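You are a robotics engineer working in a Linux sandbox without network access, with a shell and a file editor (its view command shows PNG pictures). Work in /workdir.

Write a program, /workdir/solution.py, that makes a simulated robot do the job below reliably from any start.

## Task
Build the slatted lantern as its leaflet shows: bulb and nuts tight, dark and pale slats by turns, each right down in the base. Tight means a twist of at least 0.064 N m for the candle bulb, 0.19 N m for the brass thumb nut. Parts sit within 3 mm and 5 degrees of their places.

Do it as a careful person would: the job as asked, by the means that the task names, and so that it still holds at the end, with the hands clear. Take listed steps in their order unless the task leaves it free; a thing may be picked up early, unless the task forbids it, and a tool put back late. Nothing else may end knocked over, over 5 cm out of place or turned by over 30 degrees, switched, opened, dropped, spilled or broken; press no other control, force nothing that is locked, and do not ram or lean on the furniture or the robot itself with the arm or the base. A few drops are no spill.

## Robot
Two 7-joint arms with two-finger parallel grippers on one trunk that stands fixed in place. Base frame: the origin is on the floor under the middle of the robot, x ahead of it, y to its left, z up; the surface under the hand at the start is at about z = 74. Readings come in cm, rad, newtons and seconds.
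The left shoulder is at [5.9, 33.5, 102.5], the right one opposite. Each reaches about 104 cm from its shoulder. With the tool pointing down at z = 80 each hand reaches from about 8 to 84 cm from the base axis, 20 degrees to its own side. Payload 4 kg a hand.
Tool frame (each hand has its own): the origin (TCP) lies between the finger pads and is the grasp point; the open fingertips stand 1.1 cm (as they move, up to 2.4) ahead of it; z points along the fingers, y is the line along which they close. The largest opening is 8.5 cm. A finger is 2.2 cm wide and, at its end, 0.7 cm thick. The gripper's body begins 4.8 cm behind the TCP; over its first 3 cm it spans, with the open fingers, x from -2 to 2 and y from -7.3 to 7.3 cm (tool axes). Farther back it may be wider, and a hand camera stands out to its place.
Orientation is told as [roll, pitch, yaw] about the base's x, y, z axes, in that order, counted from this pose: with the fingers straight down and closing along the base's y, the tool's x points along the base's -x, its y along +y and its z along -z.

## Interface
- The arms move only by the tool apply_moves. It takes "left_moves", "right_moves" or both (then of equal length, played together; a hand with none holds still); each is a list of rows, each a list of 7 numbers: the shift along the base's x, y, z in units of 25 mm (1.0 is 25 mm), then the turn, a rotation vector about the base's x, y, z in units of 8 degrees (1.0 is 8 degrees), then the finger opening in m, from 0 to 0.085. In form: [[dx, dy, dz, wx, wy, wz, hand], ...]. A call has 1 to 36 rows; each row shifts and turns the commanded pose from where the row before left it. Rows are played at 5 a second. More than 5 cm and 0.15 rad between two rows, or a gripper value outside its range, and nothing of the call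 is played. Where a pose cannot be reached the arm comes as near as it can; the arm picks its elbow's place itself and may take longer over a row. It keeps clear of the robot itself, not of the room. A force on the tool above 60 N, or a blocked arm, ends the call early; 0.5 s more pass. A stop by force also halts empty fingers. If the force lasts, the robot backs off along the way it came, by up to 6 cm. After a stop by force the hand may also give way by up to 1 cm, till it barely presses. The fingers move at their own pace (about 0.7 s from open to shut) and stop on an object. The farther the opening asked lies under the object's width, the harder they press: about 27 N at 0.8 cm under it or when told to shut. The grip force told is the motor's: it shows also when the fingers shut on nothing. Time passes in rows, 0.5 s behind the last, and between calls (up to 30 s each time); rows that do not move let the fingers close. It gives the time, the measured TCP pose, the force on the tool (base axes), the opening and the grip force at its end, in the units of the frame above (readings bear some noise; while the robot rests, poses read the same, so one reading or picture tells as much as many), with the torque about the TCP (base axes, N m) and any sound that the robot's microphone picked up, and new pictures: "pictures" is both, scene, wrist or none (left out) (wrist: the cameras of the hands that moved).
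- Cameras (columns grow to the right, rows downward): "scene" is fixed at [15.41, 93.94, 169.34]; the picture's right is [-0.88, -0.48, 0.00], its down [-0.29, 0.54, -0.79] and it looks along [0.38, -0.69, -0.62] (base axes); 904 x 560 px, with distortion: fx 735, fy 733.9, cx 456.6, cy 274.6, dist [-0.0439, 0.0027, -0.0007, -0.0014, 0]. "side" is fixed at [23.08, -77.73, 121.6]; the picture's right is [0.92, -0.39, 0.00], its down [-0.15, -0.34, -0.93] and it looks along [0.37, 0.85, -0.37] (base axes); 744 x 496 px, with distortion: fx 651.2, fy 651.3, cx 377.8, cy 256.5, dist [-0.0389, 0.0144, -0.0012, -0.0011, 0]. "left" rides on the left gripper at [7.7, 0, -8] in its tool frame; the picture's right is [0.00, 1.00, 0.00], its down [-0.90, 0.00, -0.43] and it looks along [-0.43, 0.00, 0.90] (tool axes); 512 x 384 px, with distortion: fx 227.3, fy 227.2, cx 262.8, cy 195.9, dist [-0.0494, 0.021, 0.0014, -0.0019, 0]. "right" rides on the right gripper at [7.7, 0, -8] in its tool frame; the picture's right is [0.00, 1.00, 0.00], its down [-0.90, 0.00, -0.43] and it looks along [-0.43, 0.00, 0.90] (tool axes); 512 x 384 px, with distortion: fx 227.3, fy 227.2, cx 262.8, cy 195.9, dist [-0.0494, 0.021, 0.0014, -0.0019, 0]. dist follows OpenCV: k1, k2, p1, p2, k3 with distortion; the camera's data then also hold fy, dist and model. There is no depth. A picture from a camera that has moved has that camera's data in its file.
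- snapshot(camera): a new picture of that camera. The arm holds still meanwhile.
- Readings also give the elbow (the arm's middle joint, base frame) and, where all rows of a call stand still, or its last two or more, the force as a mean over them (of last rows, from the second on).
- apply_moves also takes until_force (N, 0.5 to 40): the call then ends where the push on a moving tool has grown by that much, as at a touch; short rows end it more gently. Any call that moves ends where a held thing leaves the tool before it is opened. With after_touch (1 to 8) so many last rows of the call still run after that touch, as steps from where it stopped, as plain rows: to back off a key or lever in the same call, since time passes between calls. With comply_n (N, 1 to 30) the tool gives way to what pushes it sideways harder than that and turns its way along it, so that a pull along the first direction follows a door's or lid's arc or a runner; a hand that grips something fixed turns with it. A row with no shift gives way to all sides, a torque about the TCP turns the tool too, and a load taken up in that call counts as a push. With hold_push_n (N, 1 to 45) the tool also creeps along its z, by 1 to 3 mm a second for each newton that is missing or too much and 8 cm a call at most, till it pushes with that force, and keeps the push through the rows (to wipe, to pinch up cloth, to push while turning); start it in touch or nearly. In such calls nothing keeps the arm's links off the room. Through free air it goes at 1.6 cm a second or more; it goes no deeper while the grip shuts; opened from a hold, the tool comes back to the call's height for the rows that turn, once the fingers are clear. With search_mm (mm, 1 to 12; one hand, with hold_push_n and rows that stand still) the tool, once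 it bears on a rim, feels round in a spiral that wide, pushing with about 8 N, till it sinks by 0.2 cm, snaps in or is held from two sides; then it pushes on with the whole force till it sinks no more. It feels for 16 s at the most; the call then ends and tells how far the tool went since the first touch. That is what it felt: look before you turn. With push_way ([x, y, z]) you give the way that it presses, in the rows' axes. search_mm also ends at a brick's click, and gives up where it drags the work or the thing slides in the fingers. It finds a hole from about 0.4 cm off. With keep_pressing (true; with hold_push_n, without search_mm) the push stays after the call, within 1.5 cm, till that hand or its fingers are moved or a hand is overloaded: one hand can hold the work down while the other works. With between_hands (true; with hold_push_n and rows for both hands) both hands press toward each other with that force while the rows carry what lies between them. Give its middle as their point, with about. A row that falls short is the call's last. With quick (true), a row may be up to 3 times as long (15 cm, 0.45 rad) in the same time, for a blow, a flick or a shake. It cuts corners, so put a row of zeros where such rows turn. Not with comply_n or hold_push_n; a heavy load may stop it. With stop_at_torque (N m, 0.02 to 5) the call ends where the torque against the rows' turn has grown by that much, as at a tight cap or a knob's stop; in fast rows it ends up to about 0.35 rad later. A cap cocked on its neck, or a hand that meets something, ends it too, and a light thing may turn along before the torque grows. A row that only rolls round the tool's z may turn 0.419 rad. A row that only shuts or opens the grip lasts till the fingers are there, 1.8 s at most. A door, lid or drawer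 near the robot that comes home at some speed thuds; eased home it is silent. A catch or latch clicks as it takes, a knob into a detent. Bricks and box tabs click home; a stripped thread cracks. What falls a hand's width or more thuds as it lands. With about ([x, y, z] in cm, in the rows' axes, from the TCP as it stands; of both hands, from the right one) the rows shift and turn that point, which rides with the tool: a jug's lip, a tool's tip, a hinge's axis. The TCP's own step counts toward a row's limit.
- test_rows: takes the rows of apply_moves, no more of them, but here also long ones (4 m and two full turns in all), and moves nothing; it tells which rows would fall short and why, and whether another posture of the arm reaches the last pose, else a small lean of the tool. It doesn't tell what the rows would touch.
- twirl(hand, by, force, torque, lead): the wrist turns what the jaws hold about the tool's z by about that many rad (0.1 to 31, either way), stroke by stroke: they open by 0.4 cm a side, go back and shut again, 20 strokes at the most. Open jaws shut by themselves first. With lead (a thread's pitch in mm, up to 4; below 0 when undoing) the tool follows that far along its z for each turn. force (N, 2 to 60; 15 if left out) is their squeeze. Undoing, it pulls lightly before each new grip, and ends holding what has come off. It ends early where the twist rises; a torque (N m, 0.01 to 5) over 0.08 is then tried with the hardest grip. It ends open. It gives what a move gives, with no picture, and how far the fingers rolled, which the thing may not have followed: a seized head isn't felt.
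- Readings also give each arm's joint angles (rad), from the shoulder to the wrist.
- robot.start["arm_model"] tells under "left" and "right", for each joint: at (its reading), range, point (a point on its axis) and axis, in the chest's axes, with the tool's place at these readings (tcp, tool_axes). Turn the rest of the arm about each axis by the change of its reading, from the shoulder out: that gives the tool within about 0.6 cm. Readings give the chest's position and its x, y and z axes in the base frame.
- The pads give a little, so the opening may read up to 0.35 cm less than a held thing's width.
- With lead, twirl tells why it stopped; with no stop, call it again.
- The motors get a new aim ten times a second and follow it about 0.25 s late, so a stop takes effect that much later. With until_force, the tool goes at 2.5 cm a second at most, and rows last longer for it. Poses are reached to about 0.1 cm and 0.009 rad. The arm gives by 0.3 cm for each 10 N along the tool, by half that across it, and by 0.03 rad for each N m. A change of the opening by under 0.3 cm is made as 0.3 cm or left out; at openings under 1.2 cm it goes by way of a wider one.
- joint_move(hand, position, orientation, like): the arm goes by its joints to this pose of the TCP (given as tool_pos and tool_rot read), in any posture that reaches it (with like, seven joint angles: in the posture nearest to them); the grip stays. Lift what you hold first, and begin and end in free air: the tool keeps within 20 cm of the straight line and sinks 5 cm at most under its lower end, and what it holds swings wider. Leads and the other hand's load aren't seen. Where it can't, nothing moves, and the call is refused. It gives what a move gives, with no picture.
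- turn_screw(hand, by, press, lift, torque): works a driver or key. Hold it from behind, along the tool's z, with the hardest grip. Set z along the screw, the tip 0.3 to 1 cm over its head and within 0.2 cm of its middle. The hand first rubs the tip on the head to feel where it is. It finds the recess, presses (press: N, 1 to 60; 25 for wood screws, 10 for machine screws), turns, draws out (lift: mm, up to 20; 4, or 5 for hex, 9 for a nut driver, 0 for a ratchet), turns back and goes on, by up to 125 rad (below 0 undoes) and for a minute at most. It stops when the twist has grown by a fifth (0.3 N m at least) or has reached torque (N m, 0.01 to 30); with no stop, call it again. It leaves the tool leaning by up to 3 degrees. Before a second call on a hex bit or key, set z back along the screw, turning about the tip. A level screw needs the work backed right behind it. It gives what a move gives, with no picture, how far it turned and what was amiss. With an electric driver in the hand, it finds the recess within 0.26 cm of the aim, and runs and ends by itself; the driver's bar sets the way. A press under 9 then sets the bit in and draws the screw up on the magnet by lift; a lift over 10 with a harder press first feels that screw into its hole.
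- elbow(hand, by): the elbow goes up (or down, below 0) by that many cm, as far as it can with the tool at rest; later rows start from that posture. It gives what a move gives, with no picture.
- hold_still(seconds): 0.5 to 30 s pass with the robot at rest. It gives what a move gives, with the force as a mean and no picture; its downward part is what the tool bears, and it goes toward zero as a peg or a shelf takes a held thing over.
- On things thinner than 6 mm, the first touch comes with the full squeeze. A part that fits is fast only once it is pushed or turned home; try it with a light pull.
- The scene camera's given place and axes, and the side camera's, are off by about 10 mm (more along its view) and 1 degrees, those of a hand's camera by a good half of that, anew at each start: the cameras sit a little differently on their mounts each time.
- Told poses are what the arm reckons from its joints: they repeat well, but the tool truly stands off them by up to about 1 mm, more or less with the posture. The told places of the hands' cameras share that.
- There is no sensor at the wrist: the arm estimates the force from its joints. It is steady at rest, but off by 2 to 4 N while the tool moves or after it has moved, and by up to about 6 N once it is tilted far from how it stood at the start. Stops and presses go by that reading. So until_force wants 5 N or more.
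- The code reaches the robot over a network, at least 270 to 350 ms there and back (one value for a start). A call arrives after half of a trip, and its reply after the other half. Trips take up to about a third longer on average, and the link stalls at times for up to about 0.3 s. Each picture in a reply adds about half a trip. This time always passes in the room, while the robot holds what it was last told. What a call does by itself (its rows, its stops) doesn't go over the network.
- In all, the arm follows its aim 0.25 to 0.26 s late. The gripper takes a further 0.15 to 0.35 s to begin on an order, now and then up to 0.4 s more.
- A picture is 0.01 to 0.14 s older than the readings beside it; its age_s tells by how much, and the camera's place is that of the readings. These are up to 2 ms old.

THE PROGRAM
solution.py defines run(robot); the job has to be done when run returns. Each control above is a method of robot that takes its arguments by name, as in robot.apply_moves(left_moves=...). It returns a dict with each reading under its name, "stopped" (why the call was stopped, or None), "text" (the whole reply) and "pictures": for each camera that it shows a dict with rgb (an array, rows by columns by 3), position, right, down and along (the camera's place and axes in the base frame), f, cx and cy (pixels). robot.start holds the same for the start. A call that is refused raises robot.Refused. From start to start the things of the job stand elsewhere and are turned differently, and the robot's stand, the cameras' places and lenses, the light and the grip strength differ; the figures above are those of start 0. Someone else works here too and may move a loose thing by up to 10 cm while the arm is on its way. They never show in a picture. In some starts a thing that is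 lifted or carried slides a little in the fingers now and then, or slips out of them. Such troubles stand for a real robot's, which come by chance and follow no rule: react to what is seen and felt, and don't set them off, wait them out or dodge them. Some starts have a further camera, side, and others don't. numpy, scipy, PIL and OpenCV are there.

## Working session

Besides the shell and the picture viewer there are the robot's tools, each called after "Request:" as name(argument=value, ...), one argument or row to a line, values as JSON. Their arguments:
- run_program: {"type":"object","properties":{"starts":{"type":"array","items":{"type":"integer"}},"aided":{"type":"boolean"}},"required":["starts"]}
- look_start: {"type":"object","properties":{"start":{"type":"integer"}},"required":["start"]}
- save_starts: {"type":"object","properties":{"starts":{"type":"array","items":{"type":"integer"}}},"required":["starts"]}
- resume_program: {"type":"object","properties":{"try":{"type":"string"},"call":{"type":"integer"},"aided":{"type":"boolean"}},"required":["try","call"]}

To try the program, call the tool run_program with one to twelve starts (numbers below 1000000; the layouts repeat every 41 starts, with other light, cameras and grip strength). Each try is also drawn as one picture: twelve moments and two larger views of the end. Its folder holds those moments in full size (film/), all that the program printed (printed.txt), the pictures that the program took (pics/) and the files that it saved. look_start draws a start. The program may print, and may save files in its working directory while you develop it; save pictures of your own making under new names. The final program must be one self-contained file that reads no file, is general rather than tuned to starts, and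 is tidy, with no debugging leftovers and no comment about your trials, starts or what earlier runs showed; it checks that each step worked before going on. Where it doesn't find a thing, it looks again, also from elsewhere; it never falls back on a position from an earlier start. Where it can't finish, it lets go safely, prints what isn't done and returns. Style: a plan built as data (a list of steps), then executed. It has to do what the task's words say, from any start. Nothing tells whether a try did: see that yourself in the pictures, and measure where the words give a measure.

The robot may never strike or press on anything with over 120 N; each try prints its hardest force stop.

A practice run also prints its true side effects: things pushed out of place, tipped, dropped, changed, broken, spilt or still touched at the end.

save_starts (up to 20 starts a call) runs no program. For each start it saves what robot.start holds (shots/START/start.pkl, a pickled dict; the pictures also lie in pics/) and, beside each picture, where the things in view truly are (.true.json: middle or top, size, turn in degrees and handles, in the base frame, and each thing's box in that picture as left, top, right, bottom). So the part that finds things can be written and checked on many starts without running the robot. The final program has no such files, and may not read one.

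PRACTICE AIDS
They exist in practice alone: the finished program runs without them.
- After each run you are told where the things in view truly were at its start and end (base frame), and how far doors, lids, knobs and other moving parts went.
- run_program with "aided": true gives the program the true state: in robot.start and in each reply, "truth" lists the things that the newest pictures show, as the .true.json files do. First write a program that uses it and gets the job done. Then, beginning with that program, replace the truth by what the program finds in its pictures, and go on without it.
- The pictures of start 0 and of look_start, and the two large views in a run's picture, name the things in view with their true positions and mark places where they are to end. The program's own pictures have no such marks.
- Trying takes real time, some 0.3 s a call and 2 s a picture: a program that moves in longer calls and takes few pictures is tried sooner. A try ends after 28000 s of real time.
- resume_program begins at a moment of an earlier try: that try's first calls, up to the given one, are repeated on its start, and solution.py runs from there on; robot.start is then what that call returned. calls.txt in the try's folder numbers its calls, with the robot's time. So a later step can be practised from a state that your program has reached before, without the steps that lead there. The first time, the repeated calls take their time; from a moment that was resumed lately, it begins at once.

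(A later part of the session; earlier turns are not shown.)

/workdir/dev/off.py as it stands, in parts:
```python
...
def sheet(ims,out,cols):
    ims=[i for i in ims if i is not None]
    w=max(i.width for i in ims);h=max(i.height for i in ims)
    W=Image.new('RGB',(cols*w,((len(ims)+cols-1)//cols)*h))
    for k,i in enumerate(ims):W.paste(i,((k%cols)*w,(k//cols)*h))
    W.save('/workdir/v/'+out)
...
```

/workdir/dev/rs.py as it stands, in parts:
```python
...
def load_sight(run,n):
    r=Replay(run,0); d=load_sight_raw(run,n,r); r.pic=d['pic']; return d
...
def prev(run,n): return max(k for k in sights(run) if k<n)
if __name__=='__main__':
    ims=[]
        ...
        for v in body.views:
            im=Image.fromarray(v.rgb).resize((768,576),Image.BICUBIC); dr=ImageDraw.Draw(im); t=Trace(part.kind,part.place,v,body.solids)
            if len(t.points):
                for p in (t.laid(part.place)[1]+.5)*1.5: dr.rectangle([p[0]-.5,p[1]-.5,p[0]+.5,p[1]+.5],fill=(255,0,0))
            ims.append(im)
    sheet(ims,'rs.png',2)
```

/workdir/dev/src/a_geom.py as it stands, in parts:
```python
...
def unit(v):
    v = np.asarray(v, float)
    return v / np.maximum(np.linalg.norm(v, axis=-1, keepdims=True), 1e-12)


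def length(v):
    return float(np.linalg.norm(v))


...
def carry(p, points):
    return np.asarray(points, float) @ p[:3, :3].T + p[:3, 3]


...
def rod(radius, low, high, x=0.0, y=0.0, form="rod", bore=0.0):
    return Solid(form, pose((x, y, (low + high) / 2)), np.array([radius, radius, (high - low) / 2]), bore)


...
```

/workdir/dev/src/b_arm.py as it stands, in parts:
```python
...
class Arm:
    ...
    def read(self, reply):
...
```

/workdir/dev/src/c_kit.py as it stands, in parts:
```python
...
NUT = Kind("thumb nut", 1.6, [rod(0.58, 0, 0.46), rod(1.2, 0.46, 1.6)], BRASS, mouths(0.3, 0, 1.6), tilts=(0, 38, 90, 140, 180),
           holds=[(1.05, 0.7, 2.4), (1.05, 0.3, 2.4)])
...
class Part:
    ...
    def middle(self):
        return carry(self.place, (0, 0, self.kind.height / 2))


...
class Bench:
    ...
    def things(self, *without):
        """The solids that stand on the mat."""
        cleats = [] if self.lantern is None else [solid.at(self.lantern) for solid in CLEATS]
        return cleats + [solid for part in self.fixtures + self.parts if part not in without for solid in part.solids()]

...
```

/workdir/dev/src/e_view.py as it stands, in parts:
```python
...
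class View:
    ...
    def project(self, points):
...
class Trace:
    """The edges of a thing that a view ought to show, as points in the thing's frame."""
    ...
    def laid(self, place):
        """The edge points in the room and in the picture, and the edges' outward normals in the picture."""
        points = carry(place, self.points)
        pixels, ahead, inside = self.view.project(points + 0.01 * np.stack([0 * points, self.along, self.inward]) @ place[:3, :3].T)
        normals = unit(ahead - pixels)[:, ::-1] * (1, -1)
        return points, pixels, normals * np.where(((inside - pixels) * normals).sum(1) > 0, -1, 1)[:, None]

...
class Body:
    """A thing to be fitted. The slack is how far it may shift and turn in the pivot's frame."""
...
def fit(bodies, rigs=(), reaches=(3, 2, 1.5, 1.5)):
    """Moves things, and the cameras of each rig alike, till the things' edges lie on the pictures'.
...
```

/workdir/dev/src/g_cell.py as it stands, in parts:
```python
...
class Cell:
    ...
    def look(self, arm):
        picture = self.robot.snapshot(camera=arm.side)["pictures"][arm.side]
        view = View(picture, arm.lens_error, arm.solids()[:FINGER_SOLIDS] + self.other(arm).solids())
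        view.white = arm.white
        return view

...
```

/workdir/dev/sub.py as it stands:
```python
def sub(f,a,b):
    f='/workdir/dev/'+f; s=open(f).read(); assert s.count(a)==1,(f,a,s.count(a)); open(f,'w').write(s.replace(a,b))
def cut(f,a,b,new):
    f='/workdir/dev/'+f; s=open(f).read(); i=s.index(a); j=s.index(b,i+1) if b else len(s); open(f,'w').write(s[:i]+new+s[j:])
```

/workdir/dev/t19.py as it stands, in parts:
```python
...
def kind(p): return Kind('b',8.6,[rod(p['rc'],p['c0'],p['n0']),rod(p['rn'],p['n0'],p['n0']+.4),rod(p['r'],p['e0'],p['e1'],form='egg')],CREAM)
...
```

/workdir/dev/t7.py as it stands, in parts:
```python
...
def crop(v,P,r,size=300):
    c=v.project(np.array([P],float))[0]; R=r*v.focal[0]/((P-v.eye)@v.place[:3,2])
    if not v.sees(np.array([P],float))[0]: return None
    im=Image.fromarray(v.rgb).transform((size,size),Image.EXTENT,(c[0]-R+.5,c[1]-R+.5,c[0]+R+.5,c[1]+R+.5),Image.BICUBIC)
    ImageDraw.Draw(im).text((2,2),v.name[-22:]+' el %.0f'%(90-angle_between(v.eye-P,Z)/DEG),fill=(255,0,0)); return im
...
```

```bash
cd /workdir/dev; cat > lg <<'EOF'
#!/bin/bash
# lg RUN FROMSTEP [TOSTEP]: compact log
sed -n "/^STEP $2 /,/^STEP ${3:-99} /p" /workdir/runs/$1/log.txt | grep -v "^      " | sed -E 's/ cpu [0-9.]+//; s/\| brass collar.*//; s/ agr [0-9.]+//; s/ tilt [0-9.]+//; s/corner |thumb |brass |candle |opal |top //; s/\[ +/[/g; s/ +\]/]/g; s/  +/ /g; s/ held .* open/ open/' | cut -c1-190
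EOF
./lg 015_start13 5 | grep -v " l sleeve\|watch"; ./lg 015_start12 9
```

```text
STEP 5 call 91 t=312.8 real 584: sleeve onto the far left rod
 pick 91 left [58.06 33.47 88.24] yaw 15 lean 20 open 3.35 cost 0.48
 sight 105 lr sleeve: [72.75 16.95 92.82] ax [0.4 0.6] hd 14.8 moved [-0.16 0.1 0.09] 0.2deg merit 0.77 seen 1.80 
 steer 107 x2 miss [-0.03 0.03 0.04] ax [0.29 0.19] tool [72.37 16.71 105.87] yaw 15 lean 20
 lower 108 short 0.10 miss [0.09 0.] f [-0.4 -0.8 2.5] op 1.52 TOUCH
 sight 110 lr sleeve: [72.85 16.95 77.65] ax [0.2 -0.1] hd 14.7 moved [-0.01 0.05 -0.04] 0.2deg merit 0.77 seen 1.62 
 sight 114 lr sleeve: [72.89 16.96 77.6] ax [-0.4 -0.1] hd 14.7 moved [0.12 0.05 0.02] 0.4deg merit 0.82 seen 1.91 
STEP 6 call 114 t=348.7 real 652: sleeve onto the far right rod
 pick 114 left [57.94 38.77 88.1] yaw 30 lean 30 open 3.35 cost 0.58
 sight 132 lr sleeve: [72.7 5.35 92.93] ax [-0. 0.1] hd 15.0 moved [0.01 0.16 0.03] 0.5deg merit 0.81 seen 1.70 
 steer 134 x2 miss [-0.02 0.04 0.01] ax [-0.03 0.07] tool [72.18 5.14 105.72] yaw 15 lean 30
 lower 135 short 0.09 miss [-0.02 0.] f [-0.3 0.4 5.7] op 1.52 
 sight 137 lr sleeve: [72.72 5.24 77.68] ax [-0.5 0.3] hd 15.0 moved [-0.02 -0.07 -0.] 0.4deg merit 0.76 seen 1.62 
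 sight 141 lr sleeve: [72.71 5.24 77.64] ax [-0.4 0.] hd 15.0 moved [-0.05 -0.06 0.05] 0.4deg merit 0.81 seen 1.91 
STEP 7 call 141 t=406.0 real 748: sleeve onto the near left rod
 pick 141 left [58.44 50.07 88.29] yaw 60 lean 0 open 3.35 cost 0.32
 sight 156 lr sleeve: [61.01 16.8 92.89] ax [0.2 0.6] hd 30.2 moved [-0.07 0.07 0.05] 0.2deg merit 0.67 seen 1.81 
 steer 161 x5 miss [0.1 -0.06 0.04] ax [-0.03 -0.25] tool [61.29 16.74 105.89] yaw 30 lean 1
 lower 162 short 13.97 miss [0.09 -0.11] f [-1.5 -0.4 0.9] op 1.52 TOUCH
 sight 164 lr sleeve: [61.22 16.9 91.67] ax [0.1 -0.8] hd 29.9 moved [-0.04 0.1 0.11] 0.6deg merit 0.72 seen 1.82 
 steer 166 x2 miss [0.01 -0.06 -0.06] ax [0.24 -0.01] tool [61.27 16.82 105.06] yaw 30 lean 0
 lower 167 short 14.11 miss [0.09 -0.1] f [-0.6 0. 0.6] op 1.48 TOUCH
 sight 169 lr sleeve: [61.21 16.86 91.77] ax [-0. -0.4] hd 30.0 moved [-0.04 0.05 0.07] 0.4deg merit 0.70 seen 1.82 
 lower 171 short -0.05 miss [-0.21 0.03] f [-1.6 -0.4 7.5] op 1.48 
 sight 173 lr sleeve: [61.15 16.96 77.63] ax [0.4 -0.4] hd 29.9 moved [0.19 0.03 0.1] 0.8deg merit 0.72 seen 1.51 
 sight 177 lr sleeve: [61.12 16.95 77.6] ax [-0. 0.] hd 29.9 moved [-0.04 0.05 0.01] 0.1deg merit 0.85 seen 1.85 
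STEP 8 call 177 t=469.7 real 927: sleeve onto the near right rod
 pick 177 left [58.31 44.42 88.26] yaw 45 lean 10 open 3.35 cost 0.34
 sight 192 lr sleeve: [61.02 5.44 92.95] ax [0.1 -0.3] hd 15.2 moved [-0.05 0.13 0.08] 0.3deg merit 0.72 seen 1.79 
 steer 193 x1 miss [-0.03 -0.04 -0.02] ax [0.22 -0.32] tool [61.04 5.06 105.77] yaw 15 lean 10
 lower 194 short 0.14 miss [0.01 0.01] f [-2.1 0.4 6.3] op 1.6 
 sight 196 lr sleeve: [61.16 5.29 77.66] ax [-0.1 -0.1] hd 15.2 moved [-0.01 -0.03 -0.07] 0.3deg merit 0.71 seen 1.56 
 sight 200 lr sleeve: [61.1 5.32 77.66] ax [-0.2 -0.] hd 15.1 moved [-0.06 0.01 0.07] 0.2deg merit 0.81 seen 1.91 
STEP 9 call 200 t=519.7 real 1007: frame onto the rods
 pick 200 left [66.7 43.11 78.22] yaw 90 lean 0 open 5.3 cost 0.12
 sight 202 l frame: [72.46 43.13 76.42] ax [0.3 0.] hd 0.1 moved [0.01 0.02 -0.01] 0.2deg merit 0.79 seen 1.00
 sight 204 l frame: [72.5 43.12 76.43] ax [0.1 -0.1] hd 0.0 moved [0.04 -0.02 0.02] 0.2deg merit 0.75 seen 0.84
 sight 211 l frame: [66.89 11.04 95.68] ax [-0.4 0.2] hd -0.2 moved [-0.09 -0.02 0.08] 0.3deg merit 0.68 seen 0.65
 sight 214 lr frame: [66.96 11.25 93.07] ax [-0. -0.1] hd 0.0 moved [0.04 0.19 -0.01] 0.4deg merit 0.71 seen 1.47 
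 steer 219 x5 miss [0.04 0.05 -0.03] ax [-0.01 0.02] tool [67.06 16.74 94.69] yaw 0 lean 0
 lower 220 short 0.09 miss [-0.02 0.06] f [-2.3 -0.3 5.4] op 3.48 
 sight 222 lr frame: [66.95 11.13 90.64] ax [0. -0.] hd 0.1 moved [0. -0.03 -0.04] 0.1deg merit 0.69 seen 1.50 
 sight 226 lr frame: [66.94 11.14 90.63] ax [-0.1 -0.1] hd -0.0 moved [-0.02 0.03 0.04] 0.1deg merit 0.73 seen 1.81 
STEP 10 call 226 t=558.3 real 1079: nut onto the far left rod
 pick 226 left [52.06 -4.02 77.94] yaw -15 lean 15 open 4.2 cost 0.14
 sight 228 l nut: [52.48 -4.17 75.19] ax [-0. -0.] hd -0.0 moved [0. -0.04 -0.] 0.0deg merit 0.78 seen 1.00
 sight 230 l nut: [52.52 -4.18 75.19] ax [0.1 -0.1] hd -0.0 moved [0.04 -0.01 -0.] 0.1deg merit 0.75 seen 1.00
 sight 236 l nut: [72.94 17.02 95.01] ax [0.4 0.4] hd 29.9 moved [0.22 0.24 -0.25] 0.5deg merit 0.70 seen 1.00
 sight 238 l nut: [72.79 16.9 95.2] ax [-0.2 -0.1] hd 29.7 moved [0.04 -0.07 0.11] 0.6deg merit 0.70 seen 1.00
 sight 241 lr nut: [72.8 16.94 92.9] ax [-0.8 0.] hd 30.3 moved [-0.01 0.07 -0.06] 0.2deg merit 0.71 seen 1.00 | top frame off [-0.03 0.02 0.03] -0.1
 steer 241 x0 miss [0.03 0.03 0.] ax [-0.83 0.01] tool [72.2 16.52 95.82] yaw 30 lean 16
 lower 242 short 0.11 miss [0.07 -0.07] f [-1.1 -1.5 6.2] op 2.39 
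 sight 244 lr nut: [72.85 16.86 92.27] ax [-7.8 -4.4] hd 30.3 moved [0.01 0.03 0.11] 8.2deg merit 0.73 seen 1.00 | top frame off [-0.03 0.02 0.03] -0.2
 steer 247 x3 miss [-0.02 0.02 0.16] ax [-0.08 -0.07] tool [72.52 16.69 95.92] yaw 30 lean 7
 lower 248 short 0.23 miss [-0.03 -0.02] f [-2.9 1. 7.5] op 2.39 
 sight 250 lr nut: [72.72 16.84 92.31] ax [0.2 0.1] hd 30.1 moved [-0.01 -0.04 0.03] 0.5deg merit 0.69 seen 1.10 | top frame off [-0.01 -0. 0.02] -0.0
 lower 252 short -0.14 miss [0.14 0.38] f [-0.9 -6.1 9.3] op 2.36 
STEP 9 call 213 t=548.5 real 1103: frame onto the rods
 pick 213 left [66.81 37.94 78.24] yaw 90 lean 0 open 5.3 cost 0.15
 sight 215 l frame: [72.53 37.93 76.45] ax [-0.1 0.2] hd -0.1 moved [-0.03 -0. -0.01] 0.3deg merit 0.78 seen 1.00
 sight 217 l frame: [72.54 37.97 76.47] ax [-0. -0.] hd -0.1 moved [0.01 0.04 0.01] 0.2deg merit 0.75 seen 0.83
 sight 223 l frame: [67.04 5.89 95.64] ax [-0. -0.2] hd -0.4 moved [-0.04 -0.08 -0.12] 0.2deg merit 0.62 seen 0.66
 watch 223 [63.8 -9.45 98.83] yaw 105 lean 35
 sight 226 lr frame: [66.9 5.98 92.99] ax [-0.1 -0.2] hd -0.3 moved [0.02 0.13 0.17] 0.0deg merit 0.67 seen 1.49 
 steer 227 x1 miss [0.03 0.01 -0.1] ax [0.04 -0.19] tool [67.08 11.64 94.64] yaw -0 lean 0
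 lower 228 short 0.07 miss [0.08 -0.] f [-1.4 0. 3.1] op 3.49 
 sight 230 lr frame: [67.07 5.96 90.65] ax [0.1 -0.] hd -0.3 moved [-0.01 0.04 -0.05] 0.2deg merit 0.66 seen 1.53 
 sight 234 lr frame: [67.09 5.96 90.66] ax [0. -0.] hd -0.3 moved [0.1 0.03 0.03] 0.2deg merit 0.75 seen 1.79 
STEP 10 call 234 t=582.7 real 1168: nut onto the far left rod
 pick 234 left [52.48 -5.53 77.98] yaw -15 lean 15 open 4.2 cost 0.20
 sight 236 l nut: [52.9 -5.69 75.24] ax [0. -0.] hd 0.0 moved [0.01 -0.05 -0.] 0.0deg merit 0.73 seen 1.00
 sight 238 l nut: [52.92 -5.71 75.23] ax [0.1 -0.] hd 0.0 moved [0.02 -0.03 -0.] 0.1deg merit 0.73 seen 1.00
 sight 244 l nut: [72.94 11.82 95.02] ax [-0. -0.1] hd 15.1 moved [0.18 0.02 -0.16] 0.1deg merit 0.18 seen 1.00
 watch 245 [69.07 -2.96 105.37] yaw 75 lean 35
 sight 248 lr nut: [72.94 11.84 92.82] ax [0.4 0.2] hd 15.2 moved [-0.03 0.05 0.06] 0.1deg merit 0.45 seen 1.26 | top frame off [0.09 0.04 0.01] -0.2
 steer 250 x2 miss [-0.02 0.03 0.07] ax [0.36 0.32] tool [72.29 11.59 95.93] yaw 15 lean 15
 lower 251 short 0.33 miss [-0.05 0.02] f [1.3 0. 0.9] op 2.37 TOUCH
```

```bash
cd /workdir/dev; python - <<'EOF'
exec(open('sub.py').read())
sub('rs.py',"""            im=Image.fromarray(v.rgb).resize((768,576),Image.BICUBIC); dr=ImageDraw.Draw(im); t=Trace(part.kind,part.place,v,body.solids)
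            if len(t.points):
                for p in (t.laid(part.place)[1]+.5)*1.5: dr.rectangle([p[0]-.5,p[1]-.5,p[0]+.5,p[1]+.5],fill=(255,0,0))
            ims.append(im)
    sheet(ims,'rs.png',2)""","""            W=int(os.environ.get('W',512)); c0=v.project(carry(part.place,(0,0,float(os.environ.get('H',part.kind.height/2))))) if W<512 else v.size/2
            lo=np.round(c0-(W/2,W*3/8)).astype(int); S=int(os.environ.get('S',512)); z=S/W
            im=Image.fromarray(v.rgb).crop((*lo,lo[0]+W,lo[1]+W*3//4)).resize((S,S*3//4),Image.BICUBIC); dr=ImageDraw.Draw(im); t=Trace(part.kind,part.place,v,body.solids)
            if len(t.points):
                for p in (t.laid(part.place)[1]+.5-lo)*z: dr.rectangle([p[0]-.5,p[1]-.5,p[0]+.5,p[1]+.5],fill=(255,0,0))
            dr.text((3,3),a,fill=(255,255,0)); ims.append(im)
    sheet(ims,'rs.png',int(os.environ.get('C',2)))""")
EOF
W=120 S=384 C=4 python rs.py 015_start13:241 015_start13:244 015_start13:250 015_start13:255 015_start12:248 015_start12:254 | cut -c1-130; awk '$1>=241' ../runs/015_start13/moves.txt | cut -c1-250
```

```text
015_start13:241 thumb nut [72.8  16.94 92.9 ] ax [-0.8  0. ] tilt 0.8 hd 30.3 merit 0.71 agr 0.71 seen 1.00 ['/workdir/runs/015_st
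015_start13:244 thumb nut [72.85 16.86 92.27] ax [-7.8 -4.4] tilt 8.9 hd 30.3 merit 0.73 agr 0.73 seen 1.00 ['/workdir/runs/015_st
015_start13:250 thumb nut [72.72 16.84 92.31] ax [0.2 0.1] tilt 0.2 hd 30.1 merit 0.69 agr 0.69 seen 1.10 ['/workdir/runs/015_star
015_start13:255 thumb nut [72.87 17.17 92.  ] ax [-0.3  0.6] tilt 0.7 hd 30.5 merit 0.70 agr 0.70 seen 1.00 ['/workdir/runs/015_st
015_start12:248 thumb nut [72.94 11.84 92.82] ax [0.4 0.2] tilt 0.4 hd 15.2 merit 0.45 agr 0.65 seen 1.26 ['/workdir/runs/015_star
015_start12:254 thumb nut [72.76 11.76 92.35] ax [0.5 0.2] tilt 0.5 hd 15.2 merit 0.50 agr 0.64 seen 1.26 ['/workdir/runs/015_star
241 snap right 96
242 t=587.5 apply_moves l 5 {'until_force': 8} [72.24 16.41 95.08] yaw 30 lean 16 f [-1.1, -1.5, 6.2] tq [0.13, 0.31, 0.18] op 2.39 sq 15.7 q [ 0.15  0.9  -0.49  0.89  0.63  1.3   2.03] 
243 snap left 97
244 snap right 98
245 t=590.2 apply_moves l 2  [72.46 16.76 95.4 ] yaw 30 lean 7 f [-1.6, -0.1, -0.4] tq [0.09, -0.09, 0.08] op 2.39 sq 19.6 q [ 0.14  1.   -0.54  0.62  0.54  1.52  2.18] 
246 t=591.3 apply_moves l 1  [72.63 16.64 95.7 ] yaw 30 lean 7 f [-1.2, 0.0, -1.6] tq [-0.08, -0.12, 0.03] op 2.39 sq 19.0 q [ 0.14  1.01 -0.54  0.6   0.54  1.53  2.18] 
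247 t=592.4 apply_moves l 1  [72.52 16.69 95.92] yaw 30 lean 7 f [-0.9, -0.1, -0.8] tq [-0.15, -0.22, 0.1] op 2.39 sq 19.3 q [ 0.14  1.   -0.54  0.6   0.54  1.53  2.18] 
248 t=594.2 apply_moves l 5 {'until_force': 11} [72.5  16.65 95.17] yaw 30 lean 7 f [-2.9, 1.0, 7.5] tq [-0.31, -0.01, -0.01] op 2.39 sq 19.4 q [ 0.14  1.   -0.54  0.63  0.54  1.5   2.17] 
249 snap left 99
250 snap right 100
251 t=612.6 apply_moves l 2 {'hold_push_n': 10, 'search_mm': 4, 'push_way': [0, 0, -1]} [72.66 17.06 94.79] yaw 31 lean 7 f [1.2, -6.5, 7.1] tq [0.06, -0.12, 0.01] op 2.36 sq 19.1 q [ 0.12  0.99 -0.53  0.67  0.53  1.46  2.16] the left tool went since
252 t=620.0 apply_moves l 1 {'until_force': 11} [72.66 17.13 94.77] yaw 31 lean 7 f [-0.9, -6.1, 9.3] tq [0.08, -0.09, 0.02] op 2.36 sq 19.7 q [ 0.12  0.99 -0.53  0.67  0.53  1.46  2.16] 
253 snap left 101
254 snap right 102
```

View /workdir/v/rs.png

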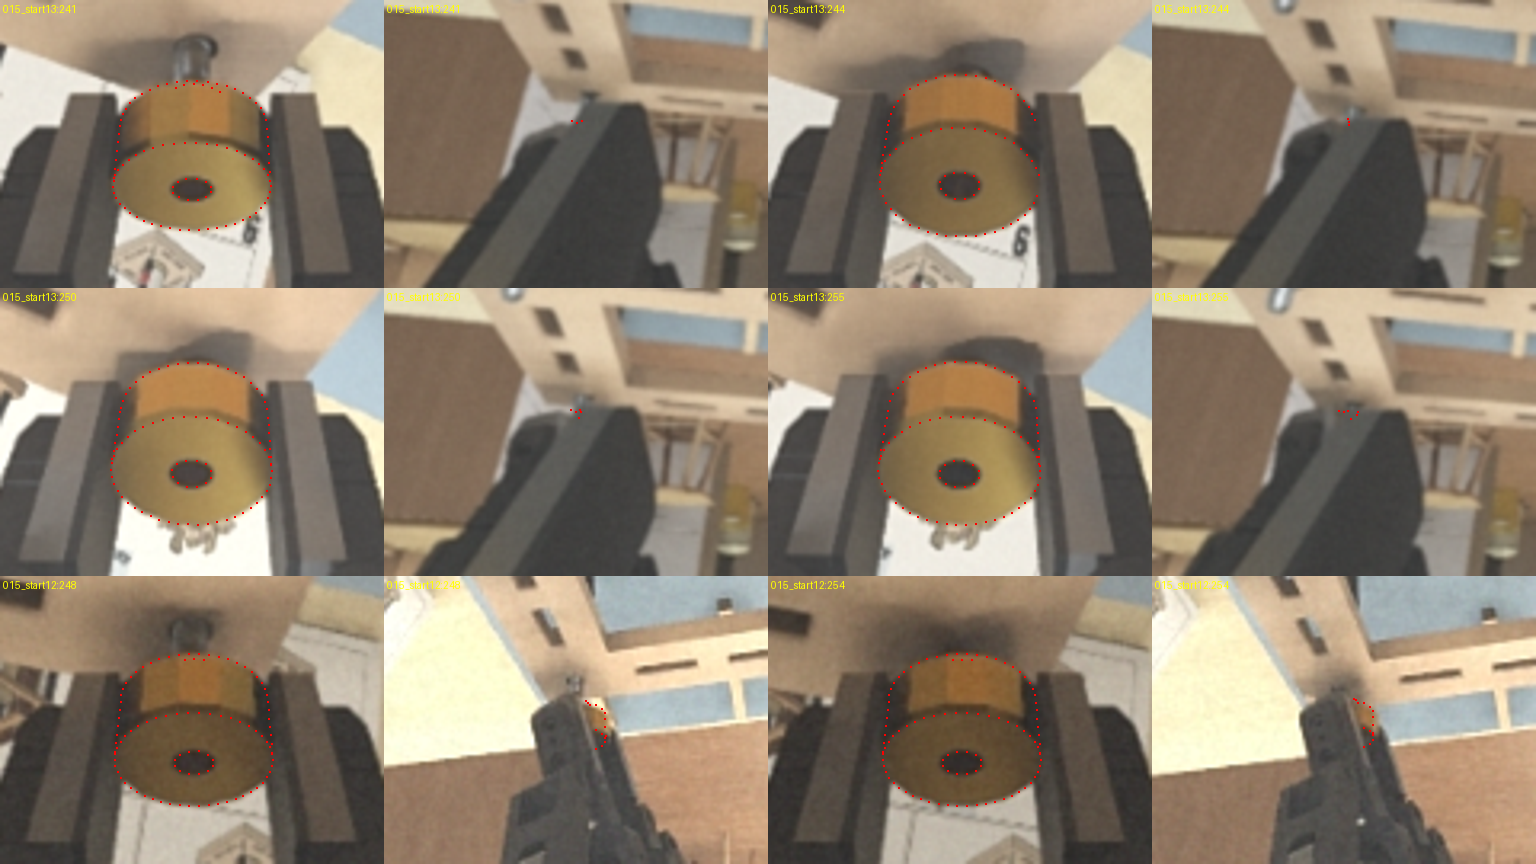

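```bash
cd /workdir/dev; cat > t29.py <<'EOF'
exec(open('rs.py').read().split("if __name__")[0])
cases=[('015_start13',228),('015_start13',230),('015_start13',236),('015_start12',236),('015_start12',238),('015_start12',244)]
D=[]
for run,n in cases:
    d=load_sight(run,prev(run,n)); c=d['cell']; a=c.arms[0]; v=c.look(a); D.append((d['part'],v,a,c))
for r in (1.14,1.16,1.18,1.2,1.22):
  for lo,hi in ((0.46,1.6),(0.5,1.6),(0.4,1.6)):
    K=replace(NUT,solids=[rod(0.58,0,lo),rod(r,lo,hi)]); out=[]
    for p,v,a,c in D:
        b=Body(K,p.place,[v],c.bench.things(p),(1,1,1,.002,.002,.002)); fit([b],reaches=(5,3,2,1.5,1.5,1.5))
        d=b.place[:3,3]-p.place[:3,3]; out.append(f'{d@unit(p.middle()-v.eye):+.2f}/{length(p.middle()-v.eye):.0f} z{d[2]:+.2f} a{b.agreement:.2f}')
    print(r,lo,' | '.join(out))
EOF
python t29.py; W=60 S=500 C=3 python rs.py 015_start13:230 015_start13:236 015_start12:244 >/dev/null
```

```text
1.14 0.46 -0.50/28 z+0.47 a0.76 | -0.29/14 z+0.23 a0.73 | +0.13/12 z-0.10 a0.70 | -0.35/28 z+0.34 a0.73 | -0.37/14 z+0.29 a0.70 | -0.16/12 z+0.08 a0.65
1.14 0.5 -0.56/28 z+0.53 a0.77 | -0.39/14 z+0.30 a0.75 | -0.01/12 z-0.03 a0.71 | -0.44/28 z+0.42 a0.76 | -0.47/14 z+0.36 a0.74 | -0.26/12 z+0.13 a0.68
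1.14 0.4 -0.42/28 z+0.40 a0.76 | -0.16/14 z+0.14 a0.70 | +0.22/12 z-0.14 a0.64 | -0.28/28 z+0.27 a0.75 | -0.30/14 z+0.24 a0.65 | +0.02/12 z-0.01 a0.59
1.16 0.46 -0.24/28 z+0.23 a0.80 | -0.12/14 z+0.10 a0.74 | +0.23/12 z-0.16 a0.72 | -0.16/28 z+0.16 a0.77 | -0.18/14 z+0.15 a0.72 | -0.00/12 z-0.01 a0.64
1.16 0.5 -0.29/28 z+0.28 a0.80 | -0.21/14 z+0.17 a0.76 | +0.14/12 z-0.11 a0.73 | -0.21/28 z+0.21 a0.77 | -0.29/14 z+0.23 a0.74 | -0.12/12 z+0.05 a0.67
1.16 0.4 -0.15/28 z+0.15 a0.79 | +0.02/14 z+0.01 a0.71 | +0.37/12 z-0.22 a0.64 | -0.09/28 z+0.09 a0.75 | -0.09/14 z+0.09 a0.66 | +0.19/12 z-0.11 a0.61
1.18 0.46 +0.02/28 z-0.01 a0.80 | +0.07/14 z-0.03 a0.76 | +0.34/12 z-0.22 a0.71 | +0.01/28 z-0.00 a0.75 | -0.04/14 z+0.05 a0.73 | +0.14/12 z-0.09 a0.65
1.18 0.5 +0.01/28 z-0.00 a0.81 | -0.04/14 z+0.04 a0.77 | +0.25/12 z-0.17 a0.74 | -0.01/28 z+0.01 a0.75 | -0.12/14 z+0.10 a0.76 | +0.02/12 z-0.03 a0.65
1.18 0.4 +0.09/28 z-0.08 a0.80 | +0.18/14 z-0.11 a0.73 | +0.55/12 z-0.32 a0.64 | +0.05/28 z-0.04 a0.74 | +0.06/14 z-0.03 a0.68 | +0.33/12 z-0.19 a0.63
1.2 0.46 +0.28/28 z-0.26 a0.81 | +0.25/14 z-0.16 a0.76 | +0.49/12 z-0.30 a0.70 | +0.27/28 z-0.25 a0.75 | +0.14/14 z-0.10 a0.74 | +0.28/12 z-0.18 a0.64
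1.2 0.5 +0.22/28 z-0.21 a0.80 | +0.12/14 z-0.07 a0.78 | +0.37/12 z-0.24 a0.74 | +0.25/28 z-0.23 a0.75 | +0.05/14 z-0.03 a0.76 | +0.16/12 z-0.12 a0.63
1.2 0.4 +0.37/28 z-0.34 a0.80 | +0.39/14 z-0.26 a0.73 | +0.68/12 z-0.39 a0.66 | +0.34/28 z-0.31 a0.74 | +0.27/14 z-0.19 a0.70 | +0.45/12 z-0.27 a0.63
1.22 0.46 +0.51/28 z-0.47 a0.77 | +0.41/14 z-0.28 a0.77 | +0.64/12 z-0.38 a0.69 | +0.58/28 z-0.55 a0.74 | +0.33/14 z-0.24 a0.74 | +0.41/12 z-0.25 a0.66
1.22 0.5 +0.46/28 z-0.43 a0.77 | +0.29/14 z-0.20 a0.78 | +0.50/12 z-0.31 a0.71 | +0.55/28 z-0.52 a0.75 | +0.24/14 z-0.17 a0.75 | +0.30/12 z-0.20 a0.63
1.22 0.4 +0.56/28 z-0.52 a0.77 | +0.57/14 z-0.40 a0.74 | +0.81/12 z-0.46 a0.69 | +0.61/28 z-0.57 a0.74 | +0.44/14 z-0.32 a0.71 | +0.59/12 z-0.35 a0.66
```

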